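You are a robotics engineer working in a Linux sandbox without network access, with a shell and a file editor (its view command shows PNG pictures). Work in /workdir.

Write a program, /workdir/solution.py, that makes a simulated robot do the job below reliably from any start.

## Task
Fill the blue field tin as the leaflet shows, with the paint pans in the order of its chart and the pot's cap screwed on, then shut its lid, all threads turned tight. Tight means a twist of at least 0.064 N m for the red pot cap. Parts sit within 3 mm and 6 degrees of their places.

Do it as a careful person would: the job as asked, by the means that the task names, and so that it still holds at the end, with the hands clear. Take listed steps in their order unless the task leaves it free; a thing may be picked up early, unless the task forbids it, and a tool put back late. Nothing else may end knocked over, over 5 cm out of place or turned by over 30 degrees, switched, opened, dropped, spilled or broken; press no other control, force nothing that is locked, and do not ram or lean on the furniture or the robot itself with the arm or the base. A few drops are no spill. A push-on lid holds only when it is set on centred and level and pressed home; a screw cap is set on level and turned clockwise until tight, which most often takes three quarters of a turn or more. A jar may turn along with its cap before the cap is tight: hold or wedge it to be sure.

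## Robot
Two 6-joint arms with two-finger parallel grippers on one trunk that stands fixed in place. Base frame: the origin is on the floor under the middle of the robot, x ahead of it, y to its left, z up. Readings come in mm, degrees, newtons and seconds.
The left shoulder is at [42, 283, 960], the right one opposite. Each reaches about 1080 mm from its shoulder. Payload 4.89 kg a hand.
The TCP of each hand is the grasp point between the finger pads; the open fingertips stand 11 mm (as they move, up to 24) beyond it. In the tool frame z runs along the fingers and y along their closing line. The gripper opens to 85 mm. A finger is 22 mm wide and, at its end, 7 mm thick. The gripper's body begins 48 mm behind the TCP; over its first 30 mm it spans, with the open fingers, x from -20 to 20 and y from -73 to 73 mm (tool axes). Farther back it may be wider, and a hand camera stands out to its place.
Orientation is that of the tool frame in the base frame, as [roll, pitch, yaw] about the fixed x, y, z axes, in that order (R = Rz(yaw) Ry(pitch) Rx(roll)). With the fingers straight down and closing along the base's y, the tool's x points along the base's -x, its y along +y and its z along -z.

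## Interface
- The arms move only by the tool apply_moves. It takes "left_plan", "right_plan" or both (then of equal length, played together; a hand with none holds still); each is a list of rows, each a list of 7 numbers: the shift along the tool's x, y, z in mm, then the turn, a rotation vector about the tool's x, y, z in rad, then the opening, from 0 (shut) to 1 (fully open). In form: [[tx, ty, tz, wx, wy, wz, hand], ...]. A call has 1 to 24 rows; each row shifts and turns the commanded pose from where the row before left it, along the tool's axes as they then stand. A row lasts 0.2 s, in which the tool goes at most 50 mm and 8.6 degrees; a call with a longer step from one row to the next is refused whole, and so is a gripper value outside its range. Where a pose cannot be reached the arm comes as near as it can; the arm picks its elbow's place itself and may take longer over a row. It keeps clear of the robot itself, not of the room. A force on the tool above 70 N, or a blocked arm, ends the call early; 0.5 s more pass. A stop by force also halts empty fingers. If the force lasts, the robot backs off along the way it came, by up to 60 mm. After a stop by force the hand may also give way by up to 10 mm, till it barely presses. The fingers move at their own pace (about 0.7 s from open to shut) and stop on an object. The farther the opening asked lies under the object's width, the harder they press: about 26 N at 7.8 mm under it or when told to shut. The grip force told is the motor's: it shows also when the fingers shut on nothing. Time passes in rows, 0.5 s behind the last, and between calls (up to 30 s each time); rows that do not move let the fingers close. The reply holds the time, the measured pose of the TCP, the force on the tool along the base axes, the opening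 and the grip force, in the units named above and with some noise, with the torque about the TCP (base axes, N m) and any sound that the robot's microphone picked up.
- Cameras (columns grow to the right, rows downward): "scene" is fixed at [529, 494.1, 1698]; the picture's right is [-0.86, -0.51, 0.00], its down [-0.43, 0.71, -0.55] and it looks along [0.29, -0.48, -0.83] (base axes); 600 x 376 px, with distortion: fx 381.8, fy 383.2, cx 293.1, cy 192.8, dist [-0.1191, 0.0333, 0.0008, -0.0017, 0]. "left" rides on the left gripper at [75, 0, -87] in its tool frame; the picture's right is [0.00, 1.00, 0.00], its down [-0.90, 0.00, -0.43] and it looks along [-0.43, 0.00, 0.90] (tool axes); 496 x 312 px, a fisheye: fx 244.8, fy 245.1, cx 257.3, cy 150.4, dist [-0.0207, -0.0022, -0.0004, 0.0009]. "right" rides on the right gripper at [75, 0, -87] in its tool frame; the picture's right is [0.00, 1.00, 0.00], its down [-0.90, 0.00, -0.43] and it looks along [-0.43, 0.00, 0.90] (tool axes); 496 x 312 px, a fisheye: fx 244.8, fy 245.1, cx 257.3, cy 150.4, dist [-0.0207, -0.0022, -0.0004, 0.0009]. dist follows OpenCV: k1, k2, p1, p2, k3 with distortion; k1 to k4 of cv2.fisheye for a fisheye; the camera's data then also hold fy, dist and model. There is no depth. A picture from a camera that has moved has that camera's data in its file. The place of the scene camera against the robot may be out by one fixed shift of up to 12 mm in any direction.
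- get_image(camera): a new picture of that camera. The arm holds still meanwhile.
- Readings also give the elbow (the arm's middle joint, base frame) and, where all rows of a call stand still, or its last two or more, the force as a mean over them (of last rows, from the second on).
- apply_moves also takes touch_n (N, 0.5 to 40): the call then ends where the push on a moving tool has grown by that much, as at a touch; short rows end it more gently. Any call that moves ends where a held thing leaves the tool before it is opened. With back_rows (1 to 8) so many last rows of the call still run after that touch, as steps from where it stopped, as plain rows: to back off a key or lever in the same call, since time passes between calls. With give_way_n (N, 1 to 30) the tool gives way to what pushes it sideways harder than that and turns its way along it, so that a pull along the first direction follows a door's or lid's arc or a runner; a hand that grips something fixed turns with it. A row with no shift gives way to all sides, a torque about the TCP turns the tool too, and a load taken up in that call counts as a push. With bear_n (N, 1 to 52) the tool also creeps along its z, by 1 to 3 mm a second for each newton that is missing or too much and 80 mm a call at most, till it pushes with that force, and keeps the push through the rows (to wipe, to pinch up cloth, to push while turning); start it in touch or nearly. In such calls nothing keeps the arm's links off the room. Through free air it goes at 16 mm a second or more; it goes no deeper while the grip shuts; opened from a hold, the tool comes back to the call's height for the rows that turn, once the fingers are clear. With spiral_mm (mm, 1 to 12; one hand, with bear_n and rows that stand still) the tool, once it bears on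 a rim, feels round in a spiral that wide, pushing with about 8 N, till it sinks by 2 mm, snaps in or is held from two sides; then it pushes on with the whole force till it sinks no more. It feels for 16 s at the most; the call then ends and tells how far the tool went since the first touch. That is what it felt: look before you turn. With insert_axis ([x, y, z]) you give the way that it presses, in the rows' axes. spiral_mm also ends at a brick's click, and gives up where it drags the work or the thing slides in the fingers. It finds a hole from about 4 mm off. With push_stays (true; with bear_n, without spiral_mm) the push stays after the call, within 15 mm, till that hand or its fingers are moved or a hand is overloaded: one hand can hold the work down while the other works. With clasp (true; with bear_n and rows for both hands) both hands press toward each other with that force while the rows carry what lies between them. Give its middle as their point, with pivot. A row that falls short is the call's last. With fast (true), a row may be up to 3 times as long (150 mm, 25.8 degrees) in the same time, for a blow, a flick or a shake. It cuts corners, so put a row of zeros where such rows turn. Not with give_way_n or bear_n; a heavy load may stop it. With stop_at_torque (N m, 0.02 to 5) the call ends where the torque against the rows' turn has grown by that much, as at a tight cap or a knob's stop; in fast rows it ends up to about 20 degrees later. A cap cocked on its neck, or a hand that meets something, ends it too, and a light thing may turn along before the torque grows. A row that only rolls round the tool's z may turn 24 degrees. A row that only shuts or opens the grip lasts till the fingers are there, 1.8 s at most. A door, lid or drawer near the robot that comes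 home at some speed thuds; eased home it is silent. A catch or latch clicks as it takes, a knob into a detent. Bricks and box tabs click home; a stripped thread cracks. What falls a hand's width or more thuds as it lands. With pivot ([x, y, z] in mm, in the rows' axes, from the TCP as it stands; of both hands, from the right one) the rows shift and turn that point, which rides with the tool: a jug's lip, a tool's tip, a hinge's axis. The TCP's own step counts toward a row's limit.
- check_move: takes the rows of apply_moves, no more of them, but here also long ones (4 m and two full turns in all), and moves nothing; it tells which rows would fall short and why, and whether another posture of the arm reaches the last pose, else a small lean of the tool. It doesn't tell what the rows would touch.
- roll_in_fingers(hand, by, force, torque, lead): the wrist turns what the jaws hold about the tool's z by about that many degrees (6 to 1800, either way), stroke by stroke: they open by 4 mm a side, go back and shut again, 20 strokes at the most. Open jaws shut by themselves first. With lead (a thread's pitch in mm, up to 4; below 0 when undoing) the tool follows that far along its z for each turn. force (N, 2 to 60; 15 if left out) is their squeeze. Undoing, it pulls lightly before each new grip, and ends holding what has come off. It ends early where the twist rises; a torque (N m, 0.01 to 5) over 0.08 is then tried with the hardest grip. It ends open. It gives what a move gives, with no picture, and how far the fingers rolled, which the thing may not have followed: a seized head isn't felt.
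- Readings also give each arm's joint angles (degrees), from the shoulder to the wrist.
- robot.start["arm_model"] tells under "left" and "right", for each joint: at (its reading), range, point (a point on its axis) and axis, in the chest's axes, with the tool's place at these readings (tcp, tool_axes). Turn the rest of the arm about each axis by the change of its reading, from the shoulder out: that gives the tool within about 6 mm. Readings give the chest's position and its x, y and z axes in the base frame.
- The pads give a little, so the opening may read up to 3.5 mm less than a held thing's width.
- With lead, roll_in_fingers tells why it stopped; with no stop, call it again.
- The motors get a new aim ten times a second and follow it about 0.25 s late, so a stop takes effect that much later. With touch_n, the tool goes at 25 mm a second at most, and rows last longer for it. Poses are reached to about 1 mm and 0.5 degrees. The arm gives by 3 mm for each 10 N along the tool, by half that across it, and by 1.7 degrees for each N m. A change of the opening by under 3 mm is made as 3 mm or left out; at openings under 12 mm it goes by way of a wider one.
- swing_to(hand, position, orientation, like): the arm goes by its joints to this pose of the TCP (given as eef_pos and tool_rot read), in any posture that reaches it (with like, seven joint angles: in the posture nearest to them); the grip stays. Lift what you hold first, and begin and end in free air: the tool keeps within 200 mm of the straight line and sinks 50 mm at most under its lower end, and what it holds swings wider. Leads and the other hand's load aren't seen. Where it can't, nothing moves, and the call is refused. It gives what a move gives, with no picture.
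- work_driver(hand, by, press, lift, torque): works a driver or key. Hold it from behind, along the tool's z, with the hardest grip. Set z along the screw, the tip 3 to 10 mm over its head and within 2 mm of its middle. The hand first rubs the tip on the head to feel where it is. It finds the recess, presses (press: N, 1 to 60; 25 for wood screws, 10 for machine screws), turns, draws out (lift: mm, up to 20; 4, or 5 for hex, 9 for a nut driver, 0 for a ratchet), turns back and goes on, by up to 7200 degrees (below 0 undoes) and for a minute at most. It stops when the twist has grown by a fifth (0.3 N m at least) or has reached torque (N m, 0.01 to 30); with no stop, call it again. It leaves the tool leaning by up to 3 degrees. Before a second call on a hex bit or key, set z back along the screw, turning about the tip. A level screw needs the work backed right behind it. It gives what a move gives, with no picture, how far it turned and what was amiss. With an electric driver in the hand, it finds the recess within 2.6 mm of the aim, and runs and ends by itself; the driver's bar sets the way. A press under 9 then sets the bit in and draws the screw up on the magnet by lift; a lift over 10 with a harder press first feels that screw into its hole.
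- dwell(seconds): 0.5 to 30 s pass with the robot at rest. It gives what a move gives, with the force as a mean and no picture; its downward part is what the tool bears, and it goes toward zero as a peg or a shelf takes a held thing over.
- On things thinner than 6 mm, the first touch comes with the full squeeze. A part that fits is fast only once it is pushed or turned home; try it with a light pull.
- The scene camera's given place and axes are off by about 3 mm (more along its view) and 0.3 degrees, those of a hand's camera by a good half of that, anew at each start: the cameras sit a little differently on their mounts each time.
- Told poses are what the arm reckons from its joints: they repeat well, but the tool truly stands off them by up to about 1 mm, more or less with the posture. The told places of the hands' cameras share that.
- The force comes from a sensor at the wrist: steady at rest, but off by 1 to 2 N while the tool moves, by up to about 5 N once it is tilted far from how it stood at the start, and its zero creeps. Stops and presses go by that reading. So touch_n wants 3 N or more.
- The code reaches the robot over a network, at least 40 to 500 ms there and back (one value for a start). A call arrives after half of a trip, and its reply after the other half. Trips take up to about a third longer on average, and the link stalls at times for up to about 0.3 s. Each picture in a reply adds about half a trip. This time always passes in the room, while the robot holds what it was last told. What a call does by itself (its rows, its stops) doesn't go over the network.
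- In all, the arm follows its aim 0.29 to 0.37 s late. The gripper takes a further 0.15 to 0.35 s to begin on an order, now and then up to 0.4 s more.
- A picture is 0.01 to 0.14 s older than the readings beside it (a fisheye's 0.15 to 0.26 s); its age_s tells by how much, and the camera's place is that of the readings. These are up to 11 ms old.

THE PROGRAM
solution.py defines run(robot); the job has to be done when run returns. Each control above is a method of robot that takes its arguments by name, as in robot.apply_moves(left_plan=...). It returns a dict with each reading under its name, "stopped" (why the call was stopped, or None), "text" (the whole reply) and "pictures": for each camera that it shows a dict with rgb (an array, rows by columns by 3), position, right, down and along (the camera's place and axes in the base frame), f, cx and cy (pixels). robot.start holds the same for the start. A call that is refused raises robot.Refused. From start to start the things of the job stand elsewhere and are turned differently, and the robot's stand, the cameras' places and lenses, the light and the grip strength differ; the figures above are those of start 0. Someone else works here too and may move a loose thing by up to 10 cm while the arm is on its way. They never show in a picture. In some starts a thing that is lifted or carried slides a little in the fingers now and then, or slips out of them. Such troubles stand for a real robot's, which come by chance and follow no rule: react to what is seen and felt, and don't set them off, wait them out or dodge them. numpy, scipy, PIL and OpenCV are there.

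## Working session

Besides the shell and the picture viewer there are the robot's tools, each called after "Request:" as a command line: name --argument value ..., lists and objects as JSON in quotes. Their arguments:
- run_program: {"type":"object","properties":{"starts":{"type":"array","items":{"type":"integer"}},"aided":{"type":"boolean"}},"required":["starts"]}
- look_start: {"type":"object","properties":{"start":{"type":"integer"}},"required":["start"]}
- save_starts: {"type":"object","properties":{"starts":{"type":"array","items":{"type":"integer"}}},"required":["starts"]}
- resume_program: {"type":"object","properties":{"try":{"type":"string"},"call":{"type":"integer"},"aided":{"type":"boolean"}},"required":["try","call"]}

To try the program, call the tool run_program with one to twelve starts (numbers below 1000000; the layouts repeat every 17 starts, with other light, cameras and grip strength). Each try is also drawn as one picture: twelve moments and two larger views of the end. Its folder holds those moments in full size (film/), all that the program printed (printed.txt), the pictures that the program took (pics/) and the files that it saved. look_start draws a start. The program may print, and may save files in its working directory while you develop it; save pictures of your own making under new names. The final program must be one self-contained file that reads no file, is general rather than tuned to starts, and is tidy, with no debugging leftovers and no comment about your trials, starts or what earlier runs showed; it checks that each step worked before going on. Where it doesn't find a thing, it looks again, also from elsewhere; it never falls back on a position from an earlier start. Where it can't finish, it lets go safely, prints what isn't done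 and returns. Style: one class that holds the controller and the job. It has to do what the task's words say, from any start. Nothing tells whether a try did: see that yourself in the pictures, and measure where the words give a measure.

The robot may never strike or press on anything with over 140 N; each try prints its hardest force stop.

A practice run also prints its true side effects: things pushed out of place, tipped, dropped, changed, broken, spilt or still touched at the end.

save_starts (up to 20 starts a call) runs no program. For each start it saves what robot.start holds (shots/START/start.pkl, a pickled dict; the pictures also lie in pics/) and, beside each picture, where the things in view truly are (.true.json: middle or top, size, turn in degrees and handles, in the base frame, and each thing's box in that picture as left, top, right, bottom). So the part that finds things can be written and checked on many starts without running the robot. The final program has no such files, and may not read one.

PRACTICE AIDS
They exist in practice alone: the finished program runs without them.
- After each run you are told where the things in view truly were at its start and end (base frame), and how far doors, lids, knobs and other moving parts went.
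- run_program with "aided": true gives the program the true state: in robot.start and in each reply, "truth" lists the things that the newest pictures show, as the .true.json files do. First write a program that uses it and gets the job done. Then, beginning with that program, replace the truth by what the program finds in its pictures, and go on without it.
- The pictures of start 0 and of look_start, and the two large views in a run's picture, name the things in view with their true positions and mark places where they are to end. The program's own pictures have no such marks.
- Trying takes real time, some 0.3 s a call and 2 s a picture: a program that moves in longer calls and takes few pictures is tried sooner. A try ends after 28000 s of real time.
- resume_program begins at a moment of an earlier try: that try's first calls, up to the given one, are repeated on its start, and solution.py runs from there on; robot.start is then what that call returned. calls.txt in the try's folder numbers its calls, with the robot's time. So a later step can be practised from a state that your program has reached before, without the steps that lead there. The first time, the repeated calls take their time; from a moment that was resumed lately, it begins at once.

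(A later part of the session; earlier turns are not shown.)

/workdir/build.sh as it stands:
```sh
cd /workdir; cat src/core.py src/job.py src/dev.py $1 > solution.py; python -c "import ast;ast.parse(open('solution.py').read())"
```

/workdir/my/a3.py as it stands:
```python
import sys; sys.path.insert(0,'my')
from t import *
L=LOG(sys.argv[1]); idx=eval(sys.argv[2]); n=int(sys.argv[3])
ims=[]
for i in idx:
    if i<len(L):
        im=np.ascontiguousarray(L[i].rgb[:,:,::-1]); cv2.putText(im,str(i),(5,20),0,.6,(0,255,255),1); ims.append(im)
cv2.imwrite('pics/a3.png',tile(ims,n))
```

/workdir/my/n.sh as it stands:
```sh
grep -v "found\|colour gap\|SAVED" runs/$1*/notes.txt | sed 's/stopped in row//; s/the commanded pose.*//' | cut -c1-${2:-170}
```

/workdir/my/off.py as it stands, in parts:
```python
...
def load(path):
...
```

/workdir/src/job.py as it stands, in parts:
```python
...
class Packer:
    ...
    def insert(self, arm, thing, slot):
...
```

Request:
run_program --starts '[28,48,46,41]' --aided true

```text
start 28: the program ran to its end; ended at 30 s after 17 calls; force stops 0; side effects: none; picture: runs/025_start28/film.png
truly, at the start (base frame, mm): blue field tin middle [863.0, -15.0, 769.0], turned 89.0 degrees; yellow paint pan middle [782.0, -230.0, 764.0], turned -30.0 degrees; orange paint pan middle [721.0, 222.0, 764.0], turned 147.0 degrees; red paint pan middle [732.0, -273.0, 764.0], turned 21.0 degrees; pink paint pan middle [721.0, 334.0, 764.0], turned 15.0 degrees; purple paint pan middle [820.0, 238.0, 764.0], turned -103.0 degrees; blue paint pan middle [874.0, -165.0, 764.0], turned -67.0 degrees; teal paint pan middle [734.0, 383.0, 756.0], turned -136.0 degrees; green paint pan middle [821.0, -345.0, 764.0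], turned 124.0 degrees; beige paint pan middle [766.0, 311.0, 764.0], turned -148.0 degrees; brown paint pan middle [794.0, -162.0, 764.0], turned 106.0 degrees; grey paint pan middle [722.0, -395.0, 756.0], turned 48.0 degrees; black paint pan middle [760.0, 200.0, 764.0], turned -177.0 degrees; small wiping sponge middle [882.0, 392.0, 758.0], turned -52.0 degrees; little mixing dish middle [822.0, 346.0, 765.0], turned 56.0 degrees; square water pot middle [781.0, -290.0, 770.0], turned -85.0 degrees
truly, at the end (base frame, mm): blue field tin middle [863.0, -15.0, 769.0], turned 89.0 degrees; yellow paint pan middle [782.0, -230.0, 764.0], turned -30.0 degrees; orange paint pan middle [721.0, 222.0, 764.0], turned 147.0 degrees; red paint pan middle [732.0, -273.0, 764.0], turned 21.0 degrees; pink paint pan middle [721.0, 334.0, 764.0], turned 15.0 degrees; purple paint pan middle [820.0, 238.0, 764.0], turned -103.0 degrees; blue paint pan middle [874.0, -165.0, 764.0], turned -67.0 degrees; teal paint pan middle [734.0, 383.0, 756.0], turned -136.0 degrees; green paint pan middle [821.0, -345.0, 764.0], turned 124.0 degrees; beige paint pan middle [766.0, 311.0, 764.0], turned -148.0 degrees; brown paint pan middle [794.0, -162.0, 764.0], turned 106.0 degrees; grey paint pan middle [722.0, -395.0, 756.0], turned 48.0 degrees; black paint pan middle [760.0, 200.0, 764.0], turned -177.0 degrees; small wiping sponge middle [882.0, 392.0, 758.0], turned -52.0 degrees; little mixing dish middle [822.0, 346.0, 765.0], turned 56.0 degrees; square water pot middle [781.0, -290.0, 770.0], turned -85.0 degrees
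   4     8 p0   search tin 0.71 74.80 (([859.5, -13.9, 752.4]), 179)
   6    10 p1   search tin 0.76 81.18 (([861.5, -15.6, 753. ]), 179)
   9    15 p2   search tin 0.69 62.79 (([859.4, -14.1, 752.2]), 179)
  11    17 p3   search tin 0.76 80.60 (([861.6, -15.7, 753.6]), 179)
  15    28 p4   search tin 0.78 94.03 (([865.4, -16.4, 758.3]), 179)
  17    30 p5   search tin 0.88 110.88 (([864.6, -17.3, 760. ]), 179)
real 57 s, 17 calls, 6 pictures

start 48: the program ran to its end; ended at 28 s after 17 calls; force stops 0; side effects: none; picture: runs/025_start48/film.png
truly, at the start (base frame, mm): blue field tin middle [638.0, -5.0, 769.0], turned -90.0 degrees; yellow paint pan middle [768.0, -287.0, 764.0], turned -83.0 degrees; orange paint pan middle [683.0, 262.0, 764.0], turned -136.0 degrees; red paint pan middle [568.0, -367.0, 764.0], turned 140.0 degrees; pink paint pan middle [740.0, 361.0, 764.0], turned -61.0 degrees; purple paint pan middle [579.0, 182.0, 764.0], turned 158.0 degrees; blue paint pan middle [692.0, -390.0, 760.0], turned -147.0 degrees; teal paint pan middle [641.0, 384.0, 756.0], turned 121.0 degrees; green paint pan middle [728.0, -163.0, 764.0], turned 130.0 degrees; beige paint pan middle [710.0, 212.0, 764.0], turned 138.0 degrees; brown paint pan middle [641.0, -194.0, 764.0], turned -31.0 degrees; grey paint pan middle [687.0, -228.0, 764.0], turned -14.0 degrees; black paint pan middle [654.0, 200.0, 764.0], turned 106.0 degrees; small wiping sponge middle [599.0, 286.0, 766.0], turned 8.0 degrees; little mixing dish middle [675.0, 325.0, 765.0], turned -90.0 degrees; square water pot middle [620.0, -373.0, 770.0], turned 48.0 degrees
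truly, at the end (base frame, mm): blue field tin middle [638.0, -5.0, 769.0], turned -90.0 degrees; yellow paint pan middle [768.0, -287.0, 764.0], turned -83.0 degrees; orange paint pan middle [683.0, 262.0, 764.0], turned -136.0 degrees; red paint pan middle [568.0, -367.0, 764.0], turned 140.0 degrees; pink paint pan middle [740.0, 361.0, 764.0], turned -61.0 degrees; purple paint pan middle [579.0, 182.0, 764.0], turned 158.0 degrees; blue paint pan middle [692.0, -390.0, 760.0], turned -147.0 degrees; teal paint pan middle [641.0, 384.0, 756.0], turned 121.0 degrees; green paint pan middle [728.0, -163.0, 764.0], turned 130.0 degrees; beige paint pan middle [710.0, 212.0, 764.0], turned 138.0 degrees; brown paint pan middle [641.0, -194.0, 764.0], turned -31.0 degrees; grey paint pan middle [687.0, -228.0, 764.0], turned -14.0 degrees; black paint pan middle [654.0, 200.0, 764.0], turned 106.0 degrees; small wiping sponge middle [599.0, 286.0, 766.0], turned 8.0 degrees; little mixing dish middle [675.0, 325.0, 765.0], turned -90.0 degrees; square water pot middle [620.0, -373.0, 770.0], turned 48.0 degrees
   4     8 p0   search tin 0.77 92.73 (([633.5,  -6.4, 755.4]), 0)
   6    10 p1   search tin 0.92 142.30 (([634.4,  -5.9, 755.5]), 0)
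   9    14 p2   search tin 0.76 80.66 (([634. ,  -6.2, 756. ]), 0)
  11    16 p3   search tin 0.91 132.57 (([634.4,  -5.9, 755.7]), 0)
  15    26 p4   search tin 0.70 69.51 (([639. ,  -4.6, 755.2]), 0)
  17    28 p5   search tin 0.89 124.59 (([640. ,  -5. , 757.6]), 0)
real 51 s, 17 calls, 6 pictures

start 46: the program ran to its end; ended at 27 s after 17 calls; force stops 0; side effects: none; picture: runs/025_start46/film.png
truly, at the start (base frame, mm): blue field tin middle [788.0, 95.0, 769.0], turned -90.0 degrees; yellow paint pan middle [724.0, -126.0, 764.0], turned 28.0 degrees; orange paint pan middle [847.0, 377.0, 764.0], turned 149.0 degrees; red paint pan middle [836.0, -169.0, 764.0], turned -177.0 degrees; pink paint pan middle [904.0, 461.0, 764.0], turned 83.0 degrees; purple paint pan middle [757.0, 260.0, 764.0], turned -90.0 degrees; blue paint pan middle [934.0, -160.0, 764.0], turned -175.0 degrees; teal paint pan middle [801.0, 491.0, 756.0], turned 168.0 degrees; green paint pan middle [842.0, -304.0, 756.0], turned 73.0 degrees; beige paint pan middle [754.0, 360.0, 764.0], turned 82.0 degrees; brown paint pan middle [843.0, -226.0, 764.0], turned 156.0 degrees; grey paint pan middle [896.0, -79.0, 764.0], turned -175.0 degrees; black paint pan middle [812.0, 264.0, 764.0], turned -74.0 degrees; small wiping sponge middle [743.0, 312.0, 766.0], turned 43.0 degrees; little mixing dish middle [853.0, 495.0, 757.0], turned -90.0 degrees; square water pot middle [722.0, -230.0, 770.0], turned -36.0 degrees
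truly, at the end (base frame, mm): blue field tin middle [788.0, 95.0, 769.0], turned -90.0 degrees; yellow paint pan middle [724.0, -126.0, 764.0], turned 28.0 degrees; orange paint pan middle [847.0, 377.0, 764.0], turned 149.0 degrees; red paint pan middle [836.0, -169.0, 764.0], turned -177.0 degrees; pink paint pan middle [904.0, 461.0, 764.0], turned 83.0 degrees; purple paint pan middle [757.0, 260.0, 764.0], turned -90.0 degrees; blue paint pan middle [934.0, -160.0, 764.0], turned -175.0 degrees; teal paint pan middle [801.0, 491.0, 756.0], turned 168.0 degrees; green paint pan middle [842.0, -304.0, 756.0], turned 73.0 degrees; beige paint pan middle [754.0, 360.0, 764.0], turned 82.0 degrees; brown paint pan middle [843.0, -226.0, 764.0], turned 156.0 degrees; grey paint pan middle [896.0, -79.0, 764.0], turned -175.0 degrees; black paint pan middle [812.0, 264.0, 764.0], turned -74.0 degrees; small wiping sponge middle [743.0, 312.0, 766.0], turned 43.0 degrees; little mixing dish middle [853.0, 495.0, 757.0], turned -90.0 degrees; square water pot middle [722.0, -230.0, 770.0], turned -36.0 degrees
   4     8 p0   search tin 0.94 150.24 (([787.8,  98.1, 759.9]), 0)
   6    10 p1   search tin 0.91 141.66 (([788.2,  97.8, 759.1]), 0)
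   9    14 p2   search tin 0.95 153.44 (([787.5,  98.1, 759.7]), 0)
  11    15 p3   search tin 0.94 139.16 (([788. ,  97.5, 759.4]), 0)
  15    24 p4   search tin 0.90 88.66 (([787.6,  93.9, 761. ]), 0)
  17    27 p5   search tin 0.89 112.82 (([787.4,  94.4, 760.5]), 0)
real 50 s, 17 calls, 6 pictures

start 41: the program ran to its end; ended at 33 s after 17 calls; force stops 0; side effects: none; picture: runs/025_start41/film.png
truly, at the start (base frame, mm): blue field tin middle [788.0, -105.0, 769.0], turned -90.0 degrees; yellow paint pan middle [877.0, -425.0, 764.0], turned -45.0 degrees; orange paint pan middle [794.0, 199.0, 764.0], turned 167.0 degrees; red paint pan middle [933.0, -392.0, 764.0], turned -42.0 degrees; pink paint pan middle [787.0, 151.0, 764.0], turned -134.0 degrees; purple paint pan middle [733.0, 178.0, 764.0], turned 22.0 degrees; blue paint pan middle [762.0, -264.0, 764.0], turned 117.0 degrees; teal paint pan middle [721.0, 126.0, 764.0], turned -77.0 degrees; green paint pan middle [779.0, -316.0, 764.0], turned 155.0 degrees; beige paint pan middle [838.0, 203.0, 764.0], turned 56.0 degrees; brown paint pan middle [913.0, -259.0, 764.0], turned -33.0 degrees; grey paint pan middle [863.0, -489.0, 760.0], turned 7.0 degrees; black paint pan middle [813.0, 71.0, 764.0], turned 89.0 degrees; small wiping sponge middle [730.0, 250.0, 766.0], turned -11.0 degrees; little mixing dish middle [898.0, 292.0, 757.0], turned -180.0 degrees; square water pot middle [921.0, -323.0, 770.0], turned -86.0 degrees
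truly, at the end (base frame, mm): blue field tin middle [788.0, -105.0, 769.0], turned -90.0 degrees; yellow paint pan middle [877.0, -425.0, 764.0], turned -45.0 degrees; orange paint pan middle [794.0, 199.0, 764.0], turned 167.0 degrees; red paint pan middle [933.0, -392.0, 764.0], turned -42.0 degrees; pink paint pan middle [787.0, 151.0, 764.0], turned -134.0 degrees; purple paint pan middle [733.0, 178.0, 764.0], turned 22.0 degrees; blue paint pan middle [762.0, -264.0, 764.0], turned 117.0 degrees; teal paint pan middle [721.0, 126.0, 764.0], turned -77.0 degrees; green paint pan middle [779.0, -316.0, 764.0], turned 155.0 degrees; beige paint pan middle [838.0, 203.0, 764.0], turned 56.0 degrees; brown paint pan middle [913.0, -259.0, 764.0], turned -33.0 degrees; grey paint pan middle [863.0, -489.0, 760.0], turned 7.0 degrees; black paint pan middle [813.0, 71.0, 764.0], turned 89.0 degrees; small wiping sponge middle [730.0, 250.0, 766.0], turned -11.0 degrees; little mixing dish middle [898.0, 292.0, 757.0], turned -180.0 degrees; square water pot middle [921.0, -323.0, 770.0], turned -86.0 degrees
   4     8 p0   search tin 0.80 88.26 (([ 783.7, -104.7,  760.6]), 0)
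   6    11 p1   search tin 0.88 114.43 (([ 784.1, -104.9,  758.9]), 0)
   9    16 p2   search tin 0.79 72.09 (([ 783.2, -104.9,  760.2]), 0)
  11    20 p3   search tin 0.87 111.63 (([ 784. , -104.8,  759.2]), 0)
  15    30 p4   search tin 0.92 123.04 (([ 789.3, -108.5,  758.4]), 0)
  17    33 p5   search tin 0.85 111.82 (([ 789.4, -108.3,  757.8]), 0)
real 57 s, 17 calls, 6 pictures
```

```bash
cd /workdir && sh build.sh
```

```text
(no output)
```

Request:
run_program --starts '[28,51,55,57,58,60]' --aided true

```text
start 28: the program ran to its end; ended at 119 s after 56 calls; force stops 0; side effects: none; picture: runs/026_start28/film.png
truly, at the start (base frame, mm): blue field tin middle [863.0, -15.0, 769.0], turned 89.0 degrees; yellow paint pan middle [782.0, -230.0, 764.0], turned -30.0 degrees; orange paint pan middle [721.0, 222.0, 764.0], turned 147.0 degrees; red paint pan middle [732.0, -273.0, 764.0], turned 21.0 degrees; pink paint pan middle [721.0, 334.0, 764.0], turned 15.0 degrees; purple paint pan middle [820.0, 238.0, 764.0], turned -103.0 degrees; blue paint pan middle [874.0, -165.0, 764.0], turned -67.0 degrees; teal paint pan middle [734.0, 383.0, 756.0], turned -136.0 degrees; green paint pan middle [821.0, -345.0, 764.0], turned 124.0 degrees; beige paint pan middle [766.0, 311.0, 764.0], turned -148.0 degrees; brown paint pan middle [794.0, -162.0, 764.0], turned 106.0 degrees; grey paint pan middle [722.0, -395.0, 756.0], turned 48.0 degrees; black paint pan middle [760.0, 200.0, 764.0], turned -177.0 degrees; small wiping sponge middle [882.0, 392.0, 758.0], turned -52.0 degrees; little mixing dish middle [822.0, 346.0, 765.0], turned 56.0 degrees; square water pot middle [781.0, -290.0, 770.0], turned -85.0 degrees
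truly, at the end (base frame, mm): blue field tin middle [863.0, -15.0, 769.0], turned 89.0 degrees; yellow paint pan middle [782.0, -230.0, 764.0], turned -30.0 degrees; orange paint pan middle [721.0, 222.0, 764.0], turned 147.0 degrees; red paint pan middle [732.0, -273.0, 764.0], turned 21.0 degrees; pink paint pan middle [721.0, 334.0, 764.0], turned 15.0 degrees; purple paint pan middle [820.0, 238.0, 764.0], turned -103.0 degrees; blue paint pan middle [874.0, -165.0, 764.0], turned -67.0 degrees; teal paint pan middle [734.0, 383.0, 756.0], turned -136.0 degrees; green paint pan middle [821.0, -345.0, 764.0], turned 124.0 degrees; beige paint pan middle [766.0, 311.0, 764.0], turned -148.0 degrees; brown paint pan middle [794.0, -162.0, 764.0], turned 106.0 degrees; grey paint pan middle [722.0, -395.0, 756.0], turned 48.0 degrees; black paint pan middle [760.0, 200.0, 764.0], turned -177.0 degrees; small wiping sponge middle [882.0, 392.0, 758.0], turned -52.0 degrees; little mixing dish middle [822.0, 346.0, 765.0], turned 56.0 degrees; square water pot middle [781.0, -290.0, 770.0], turned -85.0 degrees
Traceback (most recent call last):
  File "solution.py", line 1639, in run
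    job = Packer(spy); job.run()
                       ~~~~~~~^^
  File "solution.py", line 1597, in run
    self.prepare()
    ~~~~~~~~~~~~^^
  File "solution.py", line 1103, in prepare
    self.read_chart()
    ~~~~~~~~~~~~~~~^^
  File "solution.py", line 1119, in read_chart
    raise Setback("the chart in the lid could not be read")
<run_path>.Setback: the chart in the lid could not be read

real 226 s, 56 calls, 18 pictures

start 51: the program ran to its end; ended at 1171 s after 582 calls; force stops 0; side effects: none; picture: runs/026_start51/film.png
truly, at the start (base frame, mm): blue field tin middle [788.0, -55.0, 769.0], turned -90.0 degrees; yellow paint pan middle [912.0, -415.0, 764.0], turned 11.0 degrees; orange paint pan middle [821.0, 325.0, 760.0], turned -84.0 degrees; red paint pan middle [800.0, -326.0, 764.0], turned -73.0 degrees; pink paint pan middle [795.0, 171.0, 764.0], turned 178.0 degrees; purple paint pan middle [735.0, 148.0, 764.0], turned 93.0 degrees; blue paint pan middle [719.0, -343.0, 764.0], turned -8.0 degrees; teal paint pan middle [810.0, 114.0, 764.0], turned -93.0 degrees; green paint pan middle [897.0, -325.0, 764.0], turned 116.0 degrees; beige paint pan middle [863.0, 151.0, 764.0], turned 159.0 degrees; brown paint pan middle [771.0, -439.0, 759.0], turned -98.0 degrees; grey paint pan middle [801.0, -382.0, 764.0], turned 113.0 degrees; black paint pan middle [775.0, 242.0, 764.0], turned -173.0 degrees; small wiping sponge middle [732.0, 328.0, 763.0], turned 30.0 degrees; little mixing dish middle [905.0, 334.0, 757.0], turned 95.0 degrees; square water pot middle [907.0, -246.0, 770.0], turned -78.0 degrees
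truly, at the end (base frame, mm): blue field tin middle [795.0, -37.0, 769.0], turned -91.0 degrees; yellow paint pan middle [822.0, 31.0, 768.0], turned -91.0 degrees; orange paint pan middle [822.0, 8.0, 768.0], turned -91.0 degrees; red paint pan middle [821.0, -14.0, 768.0], turned 88.0 degrees; pink paint pan middle [821.0, -37.0, 768.0], turned 89.0 degrees; purple paint pan middle [820.0, -59.0, 768.0], turned 89.0 degrees; blue paint pan middle [820.0, -82.0, 768.0], turned -91.0 degrees; teal paint pan middle [768.0, 32.0, 768.0], turned 89.0 degrees; green paint pan middle [768.0, 10.0, 768.0], turned 89.0 degrees; beige paint pan middle [768.0, -12.0, 768.0], turned 89.0 degrees; brown paint pan middle [767.0, -35.0, 768.0], turned 89.0 degrees; grey paint pan middle [767.0, -58.0, 768.0], turned -91.0 degrees; black paint pan middle [766.0, -80.0, 768.0], turned -91.0 degrees; small wiping sponge middle [766.0, 62.0, 770.0], turned 89.0 degrees; little mixing dish middle [763.0, -123.0, 769.0], turned 97.0 degrees; square water pot middle [821.0, -124.0, 774.0], turned -3.0 degrees
Trying again: the fingers did not shut well on the pan.
real 1855 s, 582 calls, 120 pictures

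start 55: the program ran to its end; ended at 1149 s after 541 calls; force stops 0; side effects: none; picture: runs/026_start55/film.png
truly, at the start (base frame, mm): blue field tin middle [738.0, -55.0, 769.0], turned -90.0 degrees; yellow paint pan middle [783.0, -436.0, 760.0], turned 71.0 degrees; orange paint pan middle [785.0, 93.0, 764.0], turned 75.0 degrees; red paint pan middle [865.0, -308.0, 764.0], turned 142.0 degrees; pink paint pan middle [688.0, 234.0, 764.0], turned 177.0 degrees; purple paint pan middle [673.0, 88.0, 764.0], turned -99.0 degrees; blue paint pan middle [814.0, -365.0, 764.0], turned 110.0 degrees; teal paint pan middle [799.0, 145.0, 764.0], turned 52.0 degrees; green paint pan middle [743.0, -328.0, 764.0], turned -176.0 degrees; beige paint pan middle [741.0, 204.0, 764.0], turned -71.0 degrees; brown paint pan middle [879.0, -364.0, 764.0], turned 31.0 degrees; grey paint pan middle [714.0, -217.0, 764.0], turned 39.0 degrees; black paint pan middle [795.0, 291.0, 764.0], turned 122.0 degrees; small wiping sponge middle [810.0, 200.0, 766.0], turned -149.0 degrees; little mixing dish middle [680.0, 343.0, 757.0], turned 177.0 degrees; square water pot middle [794.0, -287.0, 770.0], turned 28.0 degrees
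truly, at the end (base frame, mm): blue field tin middle [744.0, -51.0, 769.0], turned -90.0 degrees; yellow paint pan middle [770.0, 18.0, 768.0], turned 90.0 degrees; orange paint pan middle [770.0, -5.0, 768.0], turned -90.0 degrees; red paint pan middle [770.0, -27.0, 768.0], turned 90.0 degrees; pink paint pan middle [770.0, -50.0, 768.0], turned -91.0 degrees; purple paint pan middle [770.0, -72.0, 768.0], turned 90.0 degrees; blue paint pan middle [770.0, -95.0, 768.0], turned -90.0 degrees; teal paint pan middle [716.0, 18.0, 768.0], turned -90.0 degrees; green paint pan middle [716.0, -4.0, 768.0], turned -90.0 degrees; beige paint pan middle [716.0, -27.0, 768.0], turned 90.0 degrees; brown paint pan middle [716.0, -50.0, 768.0], turned -90.0 degrees; grey paint pan middle [716.0, -72.0, 768.0], turned 90.0 degrees; black paint pan middle [716.0, -95.0, 768.0], turned -90.0 degrees; small wiping sponge middle [714.0, 48.0, 770.0], turned -90.0 degrees; little mixing dish middle [714.0, -138.0, 769.0], turned -34.0 degrees; square water pot middle [771.0, -138.0, 774.0], turned 88.0 degrees
truly, parts that move: field tin lid turns from 0 (shut) to 118 (open) degrees: 118 at the start, 118 to 118 on the way, 118 at the end
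real 1686 s, 541 calls, 117 pictures

start 57: the program ran to its end; ended at 1468 s after 764 calls; force stops 0; side effects: none; picture: runs/026_start57/film.png
truly, at the start (base frame, mm): blue field tin middle [738.0, 45.0, 769.0], turned -90.0 degrees; yellow paint pan middle [867.0, -109.0, 764.0], turned 47.0 degrees; orange paint pan middle [679.0, 322.0, 764.0], turned -123.0 degrees; red paint pan middle [899.0, -33.0, 761.0], turned -34.0 degrees; pink paint pan middle [668.0, 211.0, 764.0], turned 17.0 degrees; purple paint pan middle [725.0, 391.0, 764.0], turned 96.0 degrees; blue paint pan middle [733.0, -343.0, 756.0], turned -6.0 degrees; teal paint pan middle [803.0, 309.0, 764.0], turned -177.0 degrees; green paint pan middle [791.0, -353.0, 756.0], turned 75.0 degrees; beige paint pan middle [733.0, 209.0, 764.0], turned 14.0 degrees; brown paint pan middle [879.0, -221.0, 764.0], turned 61.0 degrees; grey paint pan middle [818.0, -129.0, 764.0], turned -15.0 degrees; black paint pan middle [807.0, 230.0, 764.0], turned 45.0 degrees; small wiping sponge middle [811.0, 433.0, 758.0], turned -56.0 degrees; little mixing dish middle [798.0, 373.0, 765.0], turned -55.0 degrees; square water pot middle [677.0, -342.0, 766.0], turned 141.0 degrees
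truly, at the end (base frame, mm): blue field tin middle [743.0, 42.0, 769.0], turned -89.0 degrees; yellow paint pan middle [768.0, 111.0, 768.0], turned -89.0 degrees; orange paint pan middle [768.0, 89.0, 768.0], turned -88.0 degrees; red paint pan middle [769.0, 66.0, 768.0], turned -89.0 degrees; pink paint pan middle [769.0, 43.0, 768.0], turned -89.0 degrees; purple paint pan middle [769.0, 21.0, 768.0], turned -89.0 degrees; blue paint pan middle [770.0, -1.0, 768.0], turned 91.0 degrees; teal paint pan middle [714.0, 110.0, 768.0], turned -89.0 degrees; green paint pan middle [715.0, 88.0, 768.0], turned -89.0 degrees; beige paint pan middle [715.0, 65.0, 768.0], turned -89.0 degrees; brown paint pan middle [715.0, 43.0, 768.0], turned 91.0 degrees; grey paint pan middle [716.0, 20.0, 768.0], turned -89.0 degrees; black paint pan middle [716.0, -2.0, 768.0], turned -89.0 degrees; small wiping sponge middle [710.0, 140.0, 770.0], turned 90.0 degrees; little mixing dish middle [715.0, -46.0, 769.0], turned -146.0 degrees; square water pot middle [772.0, -44.0, 774.0], turned -90.0 degrees
Trying again: the paint pan 3 is not where it was.
Trying again: the fingers did not shut well on the sponge.
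real 2316 s, 764 calls, 168 pictures

start 58: the program ran to its end; ended at 947 s after 528 calls; force stops 0; side effects: none; picture: runs/026_start58/film.png
truly, at the start (base frame, mm): blue field tin middle [788.0, -105.0, 769.0], turned -90.0 degrees; yellow paint pan middle [877.0, -425.0, 764.0], turned -45.0 degrees; orange paint pan middle [794.0, 199.0, 764.0], turned 167.0 degrees; red paint pan middle [933.0, -392.0, 764.0], turned -42.0 degrees; pink paint pan middle [787.0, 151.0, 764.0], turned -134.0 degrees; purple paint pan middle [733.0, 178.0, 764.0], turned 22.0 degrees; blue paint pan middle [762.0, -264.0, 764.0], turned 117.0 degrees; teal paint pan middle [721.0, 126.0, 764.0], turned -77.0 degrees; green paint pan middle [779.0, -316.0, 764.0], turned 155.0 degrees; beige paint pan middle [838.0, 203.0, 764.0], turned 56.0 degrees; brown paint pan middle [913.0, -259.0, 764.0], turned -33.0 degrees; grey paint pan middle [863.0, -489.0, 760.0], turned 7.0 degrees; black paint pan middle [813.0, 71.0, 764.0], turned 89.0 degrees; small wiping sponge middle [730.0, 250.0, 766.0], turned -11.0 degrees; little mixing dish middle [898.0, 292.0, 757.0], turned -180.0 degrees; square water pot middle [921.0, -323.0, 770.0], turned -86.0 degrees
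truly, at the end (base frame, mm): blue field tin middle [791.0, -104.0, 769.0], turned -90.0 degrees; yellow paint pan middle [816.0, -36.0, 768.0], turned -90.0 degrees; orange paint pan middle [816.0, -58.0, 768.0], turned -90.0 degrees; red paint pan middle [816.0, -81.0, 768.0], turned 90.0 degrees; pink paint pan middle [816.0, -104.0, 768.0], turned -90.0 degrees; purple paint pan middle [816.0, -126.0, 768.0], turned -90.0 degrees; blue paint pan middle [816.0, -148.0, 768.0], turned 90.0 degrees; teal paint pan middle [763.0, -36.0, 768.0], turned -90.0 degrees; green paint pan middle [762.0, -58.0, 768.0], turned 90.0 degrees; beige paint pan middle [763.0, -81.0, 768.0], turned -90.0 degrees; brown paint pan middle [762.0, -104.0, 768.0], turned 90.0 degrees; grey paint pan middle [762.0, -126.0, 768.0], turned 90.0 degrees; black paint pan middle [762.0, -148.0, 768.0], turned -90.0 degrees; small wiping sponge middle [760.0, -6.0, 770.0], turned 90.0 degrees; little mixing dish middle [761.0, -192.0, 769.0], turned -165.0 degrees; square water pot middle [818.0, -191.0, 774.0], turned -1.0 degrees
real 1565 s, 528 calls, 115 pictures

start 60: the program ran to its end; ended at 1088 s after 600 calls; force stops 0; side effects: none; picture: runs/026_start60/film.png
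truly, at the start (base frame, mm): blue field tin middle [738.0, -105.0, 769.0], turned -90.0 degrees; yellow paint pan middle [840.0, -465.0, 764.0], turned -26.0 degrees; orange paint pan middle [829.0, 280.0, 756.0], turned -86.0 degrees; red paint pan middle [685.0, -257.0, 764.0], turned -105.0 degrees; pink paint pan middle [684.0, 162.0, 764.0], turned -109.0 degrees; purple paint pan middle [668.0, 53.0, 764.0], turned 151.0 degrees; blue paint pan middle [722.0, -439.0, 764.0], turned 113.0 degrees; teal paint pan middle [808.0, 143.0, 764.0], turned -67.0 degrees; green paint pan middle [769.0, -495.0, 756.0], turned 36.0 degrees; beige paint pan middle [741.0, 167.0, 764.0], turned -27.0 degrees; brown paint pan middle [829.0, -271.0, 764.0], turned 39.0 degrees; grey paint pan middle [792.0, -320.0, 764.0], turned 14.0 degrees; black paint pan middle [816.0, 76.0, 764.0], turned 85.0 degrees; small wiping sponge middle [677.0, 207.0, 766.0], turned 5.0 degrees; little mixing dish middle [744.0, 233.0, 765.0], turned -38.0 degrees; square water pot middle [873.0, -339.0, 770.0], turned -63.0 degrees
truly, at the end (base frame, mm): blue field tin middle [745.0, -102.0, 769.0], turned -90.0 degrees; yellow paint pan middle [770.0, -33.0, 768.0], turned -90.0 degrees; orange paint pan middle [771.0, -56.0, 768.0], turned 90.0 degrees; red paint pan middle [771.0, -78.0, 768.0], turned 90.0 degrees; pink paint pan middle [771.0, -101.0, 768.0], turned 90.0 degrees; purple paint pan middle [771.0, -123.0, 768.0], turned -90.0 degrees; blue paint pan middle [771.0, -145.0, 768.0], turned 90.0 degrees; teal paint pan middle [717.0, -33.0, 768.0], turned -89.0 degrees; green paint pan middle [717.0, -56.0, 768.0], turned 90.0 degrees; beige paint pan middle [717.0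, -79.0, 768.0], turned 90.0 degrees; brown paint pan middle [717.0, -101.0, 768.0], turned 91.0 degrees; grey paint pan middle [717.0, -123.0, 768.0], turned 90.0 degrees; black paint pan middle [717.0, -146.0, 768.0], turned 90.0 degrees; small wiping sponge middle [714.0, -4.0, 770.0], turned -90.0 degrees; little mixing dish middle [715.0, -189.0, 769.0], turned 53.0 degrees; square water pot middle [773.0, -189.0, 774.0], turned 179.0 degrees
real 1793 s, 600 calls, 116 pictures
```

```bash
cd /workdir; sh my/n.sh 026_start55 150 | tail -8; for s in 51 57 58 60; do echo == $s; sh my/n.sh 026_start$s 150 | grep -i "SETBACK\|lid\|heard\|felt" | head -20; done; sh my/n.sh 026_start28 150 | head -24
python - <<'E'
import cv2,glob,numpy as np
ims=[cv2.imread(sorted(glob.glob(f'runs/026_start{s}/film/*.png'))[-1]) for s in (51,55,57,58,60,28)]
cv2.imwrite('pics/a.png',np.vstack([np.hstack(ims[:3]),np.hstack(ims[3:])]))
E
```

```text
 517  1081 p113 pressed [-1.1 -0.2 -1.8] [-0.7 -0.4 -1.9] [-3.6  2.7  9.4] [ 3. 17.  1.] 89.76
 523  1091 p115 tin 0.78 [ 0.3 -0.1  0. ]
 523  1091 p115 check brush 0.83 [-0.5 -0.2 -0.1 -0.   0.7 -0.1]
 526  1100 p116 tin 0.89 [-0.1 -0.6 -0.2]
 533      REPLY right joints allow a turn about the tool's z of: [180.0, -160.0] | heard: thud
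 536  1138 p116 felt [0.7 0.4 5.3] [0.1 0.1 0.6]
 537  1139 p116 felt [0.5 0.4 5.3] [-0.3  0.2  1.2]
 538  1142 p116 lid 0.22
== 51
  17    36 p5   felt [ 0.2  0.  10.4] [-0.4  0.5  0.7]
  18    37 p5   felt [ 0.2  0.  10.4] [-0.4  0.6  1.2]
  39    76 p13  felt [0.5 1.1 9.4] [ 0.5 -0.1  0.9]
  40    78 p13  felt [0.4 1.  9.4] [ 0.3 -0.1  0.9]
  87   187 p27  SETBACK the fingers did not shut well on the pan
 293   601 p74  felt [ 1.1 -4.2 -2.1] [-1.5 -0.3  2.6]
 327   656 p77  felt [-0.1  3.5 -1.8] [-1.4 -0.1  2.9]
 406   797 p92  felt [-1.4  0.2 -4.6] [-1.1  1.   0.6]
 482   941 p107 felt [-0.6 -0.8 -5.4] [-0.2 -1.1  2.3]
 574      REPLY right joints allow a turn about the tool's z of: [180.0, -170.0] | heard: thud
 577  1160 p119 felt [0.8 0.7 5.1] [ 0.6 -0.2  1.5]
 578  1161 p119 felt [0.4 0.7 5. ] [0.5 0.1 2.1]
 579  1164 p119 lid -0.05
== 57
  17    32 p5   felt [-0.9 -0.5 10.8] [-0.2  0.6  1.2]
  18    33 p5   felt [-0.8 -0.6 10.8] [0.4 0.3 0.6]
  39    67 p13  felt [ 1.4  0.7 10.7] [0.2 0.3 0.5]
  40    68 p13  felt [ 1.3  0.7 10.7] [0.5 0.1 0.9]
 139   327 p38  felt [-0.2 -0.6 -4.5] [1.2 0.6 0.4]
 170   394 p44  SETBACK the paint pan 3 is not where it was
 447   872 p108 felt [-0.2 -0.4 -0.4] [0.1 0.4 0.7]
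 455   882 p108 felt [ 0.1  0.  -2.1] [-0.2  1.6  0.7]
 470   902 p109 felt [ 0.   1.2 -2.4] [0.3 0.9 0.5]
 478   913 p109 felt [-1.1  0.4 -0.9] [0.2 1.  1.7]
 484   921 p109 felt [ 0.6  0.4 -1.1] [-0.1  1.1  0.6]
 553  1062 p124 SETBACK the fingers did not shut well on the sponge
 756      REPLY left joints allow a turn about the tool's z of: [160.0, -180.0] | heard: thud
 759  1458 p167 felt [ 0.3 -0.5  5.2] [-0.8  1.2  0.5]
 760  1459 p167 felt [ 0.2 -0.5  5.2] [-0.5  0.9  0.7]
 761  1462 p167 lid 0.08
== 58
  17    33 p5   felt [0.7 0.9 6.1] [-0.1  0.   1.1]
  18    34 p5   felt [0.6 0.9 6.1] [ 0.2 -0.3  1. ]
  39    68 p13  felt [ 0.8  0.6 12.6] [ 0.5 -0.4  0.8]
  40    69 p13  felt [ 0.8  0.6 12.6] [ 0.5 -0.2  1.1]
 271   482 p65  felt [-1.9 -2.8 -4.8] [ 0.4 -1.1  1.8]
 318   558 p77  felt [ 0.2 -0.8 -3.5] [ 0.8 -0.8  0.6]
 519      REPLY right joints allow a turn about the tool's z of: [190.0, -160.0] | heard: thud
 523   937 p114 felt [ 0.5 -0.2  5.1] [0.5 0.6 1.9]
 524   938 p114 felt [ 0.4 -0.   5.1] [0.9 0.3 1.5]
 525   940 p114 lid -0.02
== 60
  17    35 p5   felt [-0.  -0.2  8.4] [0.  0.6 0.8]
  18    36 p5   felt [-0.1 -0.2  8.3] [0.1 0.8 0.7]
  39    71 p13  felt [ 0.3 -0.1 12.1] [0.3 0.2 0.7]
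  40    73 p13  felt [ 0.3 -0.1 12.1] [0.  0.3 1. ]
 236   435 p55  felt [ 0.4  0.5 -1.9] [0.3 0.4 0.3]
 592      REPLY right joints allow a turn about the tool's z of: [190.0, -150.0] | heard: thud
 595  1078 p115 felt [-1.8 -0.   5.3] [0.7 0.  1.3]
 596  1079 p115 felt [-1.9  0.1  5.3] [-0.6  0.3  0.3]
 597  1082 p115 lid 0.21
   4     8 p0   search tin 0.71 74.80 (([859.5, -13.9, 752.4]), 179)
   6    10 p1   search tin 0.77 83.55 (([861.5, -15.5, 753.5]), 179)
   8    14 p2   tin 0.71 [ 0.1 -3.5  0.3]
  10    18 p3   tin 0.58 [-0.7  2.7  0.6]
  12    22 p4   tin 0.70 [ 1.1 -2.1 -0.8]
  15    32 p5   tin 0.82 [-2.3 -0.8 -0. ]
  19    45 p5   felt [ 0.2  0.9 14.2] [-0.2 -0.2  0.8]
  20    46 p5   felt [ 0.2  0.9 14.2] [ 0.  -0.1  0.7]
  21    47 p5   calibrated [862.5 -13.7 758.5   0.   -0.  179.3] [ 2.2  0.2 -4.2 -0.4 -0.2 -0.1] 0.68
  23    49 p6   tin 0.72 [-0.5 -0.  -0.1]
  34    70 p10  tin 0.83 [-1.5  1.1 -0.1]
  37    80 p11  tin 0.75 [1.8 0.4 0. ]
  40    89 p12  tin 0.74 [-1.9 -0.2  0. ]
  42    93 p13  tin 0.79 [0.2 1.6 0.1]
  45   102 p13  felt [-0.1  0.7  8. ] [-0.5 -0.3  0.2]
  46   103 p13  felt [-0.1  0.7  8. ] [-0.2 -0.9  0.5]
  47   104 p13  calibrated [863.7 -15.8 758.2   0.   -0.  179.2] [-0.9  0.7  2.  -0.1 -0.  -0.1] 0.76
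  49   106 p14  tin 0.78 [-0.4 -0.  -0. ]
Traceback (most recent call last):
  File "solution.py", line 1639, in run
    job = Packer(spy); job.run()
                       ~~~~~~~^^
  File "solution.py", line 1597, in run
    self.prepare()
```

View /workdir/pics/a.png

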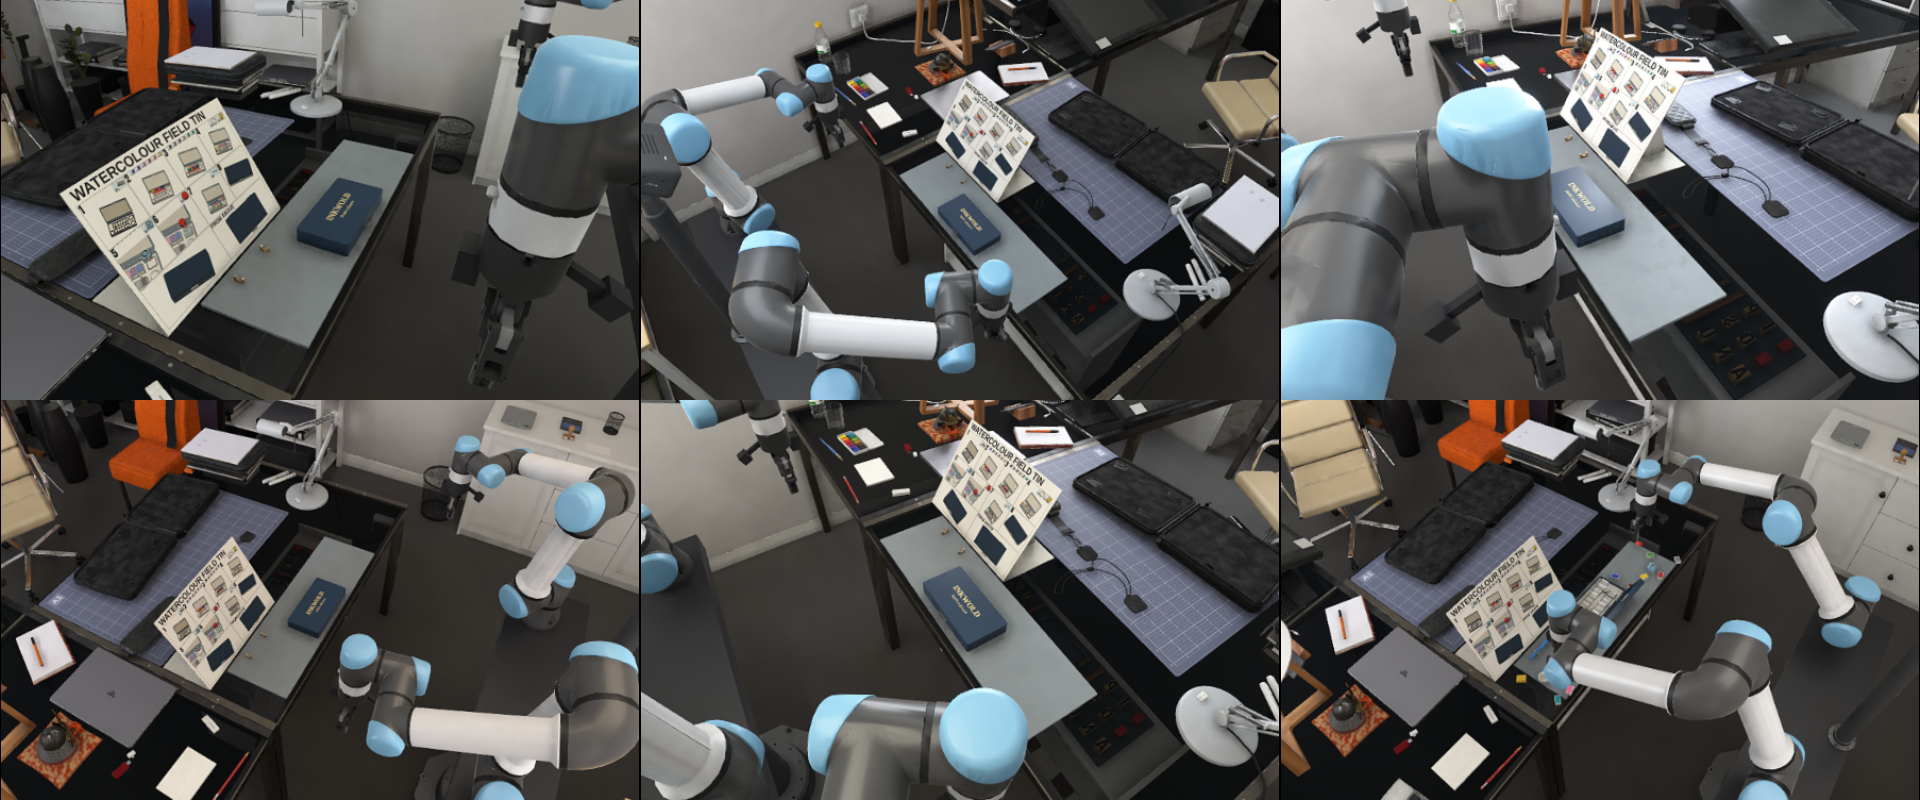

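```bash
cd /workdir && python my/a3.py 026_start28 '[2,3,5,6,10,11,13,14]' 4; grep found runs/026_start28/notes.txt | cut -c10-120;  sh my/n.sh 026_start51 150 | sed -n '/^  6[0-9] /,/^ 11[0-9] /p' | grep -v " tin " | head -24;  sh my/n.sh 026_start57 150 | sed -n '/^ 54[0-9] /,/^ 60[0-9] /p' | grep -v " tin " | head -20
```

```text
8 p17  found brush [ -33.6 -252.6    9.1] 0.67 0.79
8 p17  found pan [ 105.  -327.5    6.7] 0.01 0.65
8 p17  found sponge [ -10.2 -409.7    0.2] 0.00 0.87
8 p17  found pan [ 109.3 -215.6    6.7] 0.00 0.71
8 p17  found pan [  49.7 -254.5    6.7] 0.00 0.63
8 p17  found dish [  49.2 -363.2    7.2] 0.00 0.71
8 p17  found pan [ 137.6 -398.2    0.8] 7.64 0.69
8 p17  found pan [ 149.1 -237.5    6.7] 0.00 0.70
8 p17  found pan [ 150.3 -350.1    6.7] 0.00 0.62
8 p17  found pot [ 79.8 275.9  12. ] 0.00 0.79
8 p17  found pan [ 39.1 330.7   6.5] 0.01 0.78
8 p17  found pan [137.4 381.    0.2] 5.69 0.82
8 p17  found pan [129.1 259.5   6.5] 0.00 0.77
8 p17  found pan [ 79.4 215.6   6.5] 0.00 0.69
8 p17  found pan [ 68.1 147.5   6.5] 0.01 0.67
8 p17  found cap [-37.5 364.5   4.2] 29.67 0.96
8 p17  found pan [-12.  149.1   6.5] 0.00 0.61
  61   135 p21  held 0.87 [ 0.4  0.  -0.1 -0.  -0.4  0.2]
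  63   141 p22  held 0.48 [-0.4 -0.  -0.1 -0.  -2.2  0. ]
  68   151 p22  pressed [-0.1 -0.5  0.7] [ 0.6  0.2 -0.3] [-2.8 -1.5 13.5] [-7.  6. -5.] -89.65
  74   160 p24  check paint pan 1 0.91 [-0.1 -0.2  0.4  0.7 -0.4  0.5]
  79   173 p26  close look 0.89  33.71 [ 0.6  0.5 -0.3  1.2 -0.2 -0.1]
  79   173 p26  PLAN paint pan 2 left True 6.24  [-33.6  -3.    0.  -84. ] [ -0.   -0.    0.  -89.9] 44.00 [ 0.   0.  25.3]
  81   177 p27  close look 0.60  33.67 [-0.   0.  -0.   0.  -0.1 -0. ]
  86   185 p27  gripped 24.40 0.00 [-0.4  0.5  0.3  0.1 -0.  -0. ]
  87   187 p27  SETBACK the fingers did not shut well on the pan
 100   212 p33  PLAN paint pan 2 left True 0.87 flat [ -0.    0.    0.  -84.1] [ -0.    0.    0.  -89.9] 44.00 [ 0.   0.  23.3]
 102   244 p34  close look 0.94 flat 0.00 [ 0.1 -0.5 -0.   0.  -0.   0.1]
 107   252 p34  gripped 30.00 14.30 [ 0.1  0.7  0.2 -0.3  0.1 -0.4]
 109   254 p35  held 0.95 [ 1.1 -0.  -0.1  0.1 -0.7 -0.5]
 111   259 p36  held 0.60 [-0.   0.  -0.1  0.  -0.6 -0.1]
 544  1044 p123 check paint pan 12 0.89 [-0.2 -0.3  1.2  0.2 -0.1 -0.1]
 544  1044 p123 PLAN sponge left True 10.56 flat [  0.  -0.   0. -56.] [ 0.  -0.   0.  90.6] 46.00 [-8.   0.  23.9]
 547  1053 p124 close look 0.90 flat 0.00 [-0.3 -1.  -0.  -0.   0.   0.3]
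 552      REPLY left joints allow a turn about the tool's z of: [100.0, -240.0] |  1 (left hand): the held thing left the tool; 
 552  1060 p124 gripped 30.80 0.90 [ 0.4  0.4 -0.4 -0.2 -0.4  0.1]
 553  1062 p124 SETBACK the fingers did not shut well on the sponge
 566  1084 p130 PLAN sponge left True 10.58 flat [  0.    0.   -0.  -56.4] [ 0.  -0.   0.  90.7] 46.00 [-8.   0.  23.9]
 568  1104 p131 close look 0.90 flat 0.00 [-0.3 -0.2  0.  -0.   0.   0.4]
 572  1110 p131 gripped 28.50 6.60 [-0.8  0.3 -1.   0.  -0.   0.1]
 574  1112 p132 held 0.95 [ 0.2 -0.   0.2  0.   1.4 -0.2]
 576  1117 p133 held 0.96 [-3.3  0.   3.9  0.   0.3 -0.2]
 582  1126 p133 pressed [-0.2  0.2  0.8] [-0.1  0.2  0.8] [-0.4  0.2  2.5] [2. 1. 1.] 90.36
 588  1137 p135 check sponge 0.90 [ -1.   -2.4   2.2 -14.5   1.3  -0.4]
 592  1148 p137 close look 0.93  14.69 [-0.2  0.2  0.3 -0.1 -1.2 -0.2]
 592  1148 p137 PLAN sponge left True 6.34  [ -4.7   0.    0.  -89.8] [ 10.    0.1  -0.  -89.4] 46.00 [ 0.3  0.  23.9]
 594  1151 p138 close look 0.90  15.29 [ 0.2 -0.1  0.1 -0.6  0.1 -0.2]
 599  1158 p138 gripped 27.50 8.00 [ 0.1 -0.4 -0.7 -0.3 -0.   0.2]
 601  1160 p139 held 0.86 [-3.   0.   3.9 -0.  -0.5  0. ]
```

View /workdir/pics/a3.png

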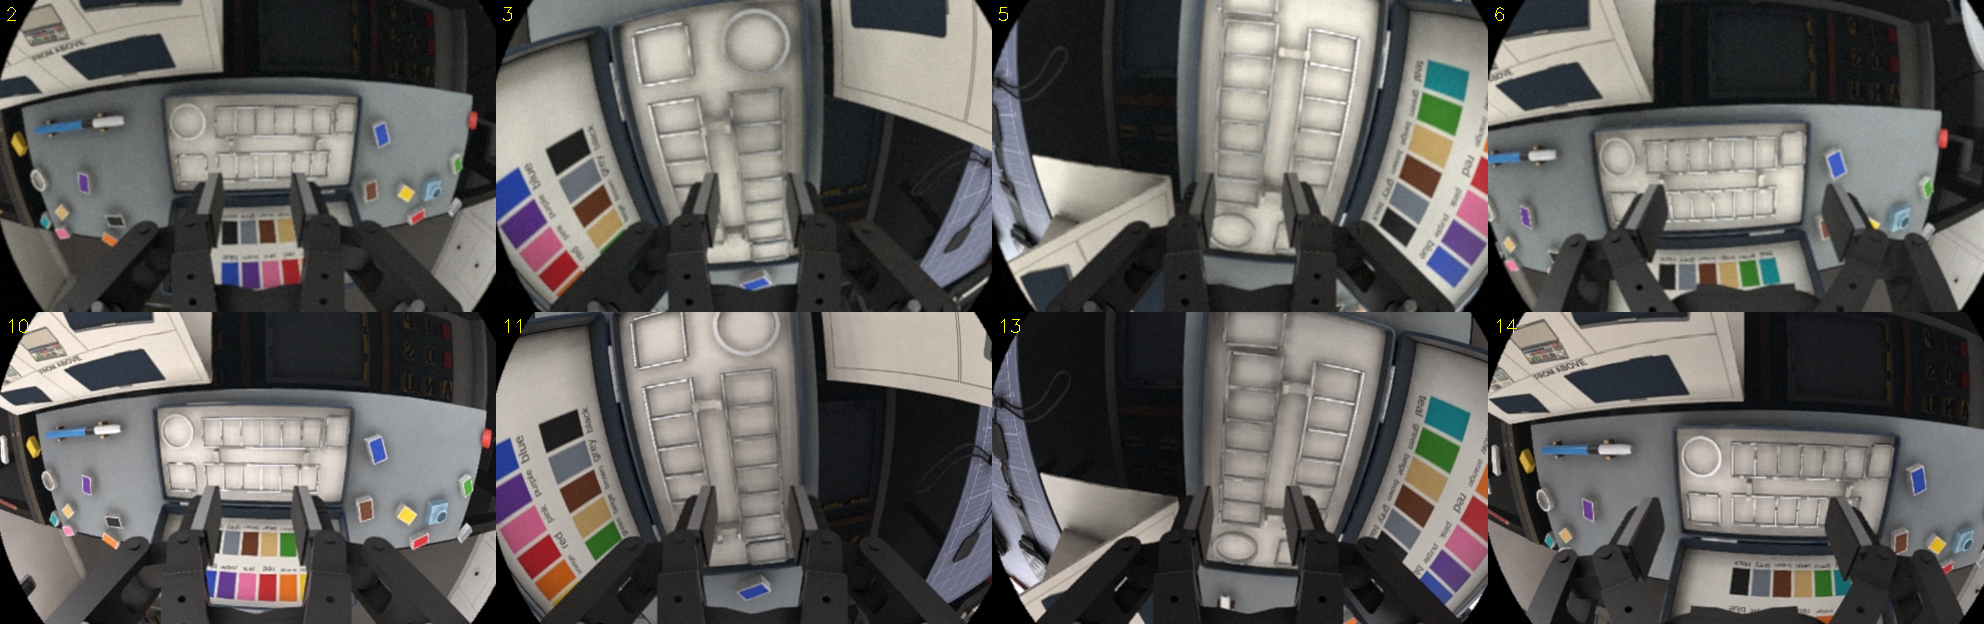

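```bash
cd /workdir && python my/a3.py 026_start51 '[2,6,10,14]' 4; cat > my/d9.py <<'E'
import sys; sys.path.insert(0,'my'); from off import *
import re
for r in sorted(glob.glob('runs/02[46]_start*')):
    f=sorted(glob.glob(r+'/state/*.pkl'),key=lambda p:int(re.findall(r'(\d+)\.pkl',p)[0]))
    if not f: continue
    s=pickle.load(open(f[0],'rb')); g=[l for l in open(r+'/notes.txt') if 'colour gap' in l]
    a=np.array([[float(x) for x in re.findall(r'[\d.]+',l.split('colour gap')[1])[:3]]+[9]*(len(re.findall(r'[\d.]+',l.split('colour gap')[1]))<3) for l in g])
    print(r,'max gap',a[:,0].max(),'min second',a[:,2].min(),'min diff',(a[:,2]-a[:,0]).min().round(1), np.round([s['slots'][k].swatch for k in (0,5)],2).tolist())
E
python my/d9.py
```

```text
runs/024_start54 max gap 2.62 min second 2.3 min diff -0.1 [[1.46, 1.31, 0.49], [0.3, 0.49, 1.14]]
runs/024_start59 max gap 1.63 min second 2.7 min diff 1.2 [[1.39, 1.31, 0.36], [0.29, 0.45, 1.02]]
runs/026_start51 max gap 2.5 min second 2.5 min diff 1.7 [[1.56, 1.25, 0.17], [0.28, 0.48, 1.15]]
runs/026_start55 max gap 1.56 min second 3.2 min diff 1.6 [[1.56, 1.27, 0.2], [0.28, 0.47, 1.13]]
runs/026_start57 max gap 2.5 min second 2.5 min diff 0.6 [[1.21, 1.05, 0.34], [0.28, 0.46, 1.09]]
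runs/026_start58 max gap 3.49 min second 2.9 min diff 1.0 [[1.07, 0.83, 0.14], [0.27, 0.46, 1.12]]
runs/026_start60 max gap 1.92 min second 3.2 min diff 1.3 [[1.17, 0.92, 0.14], [0.28, 0.47, 1.14]]
```

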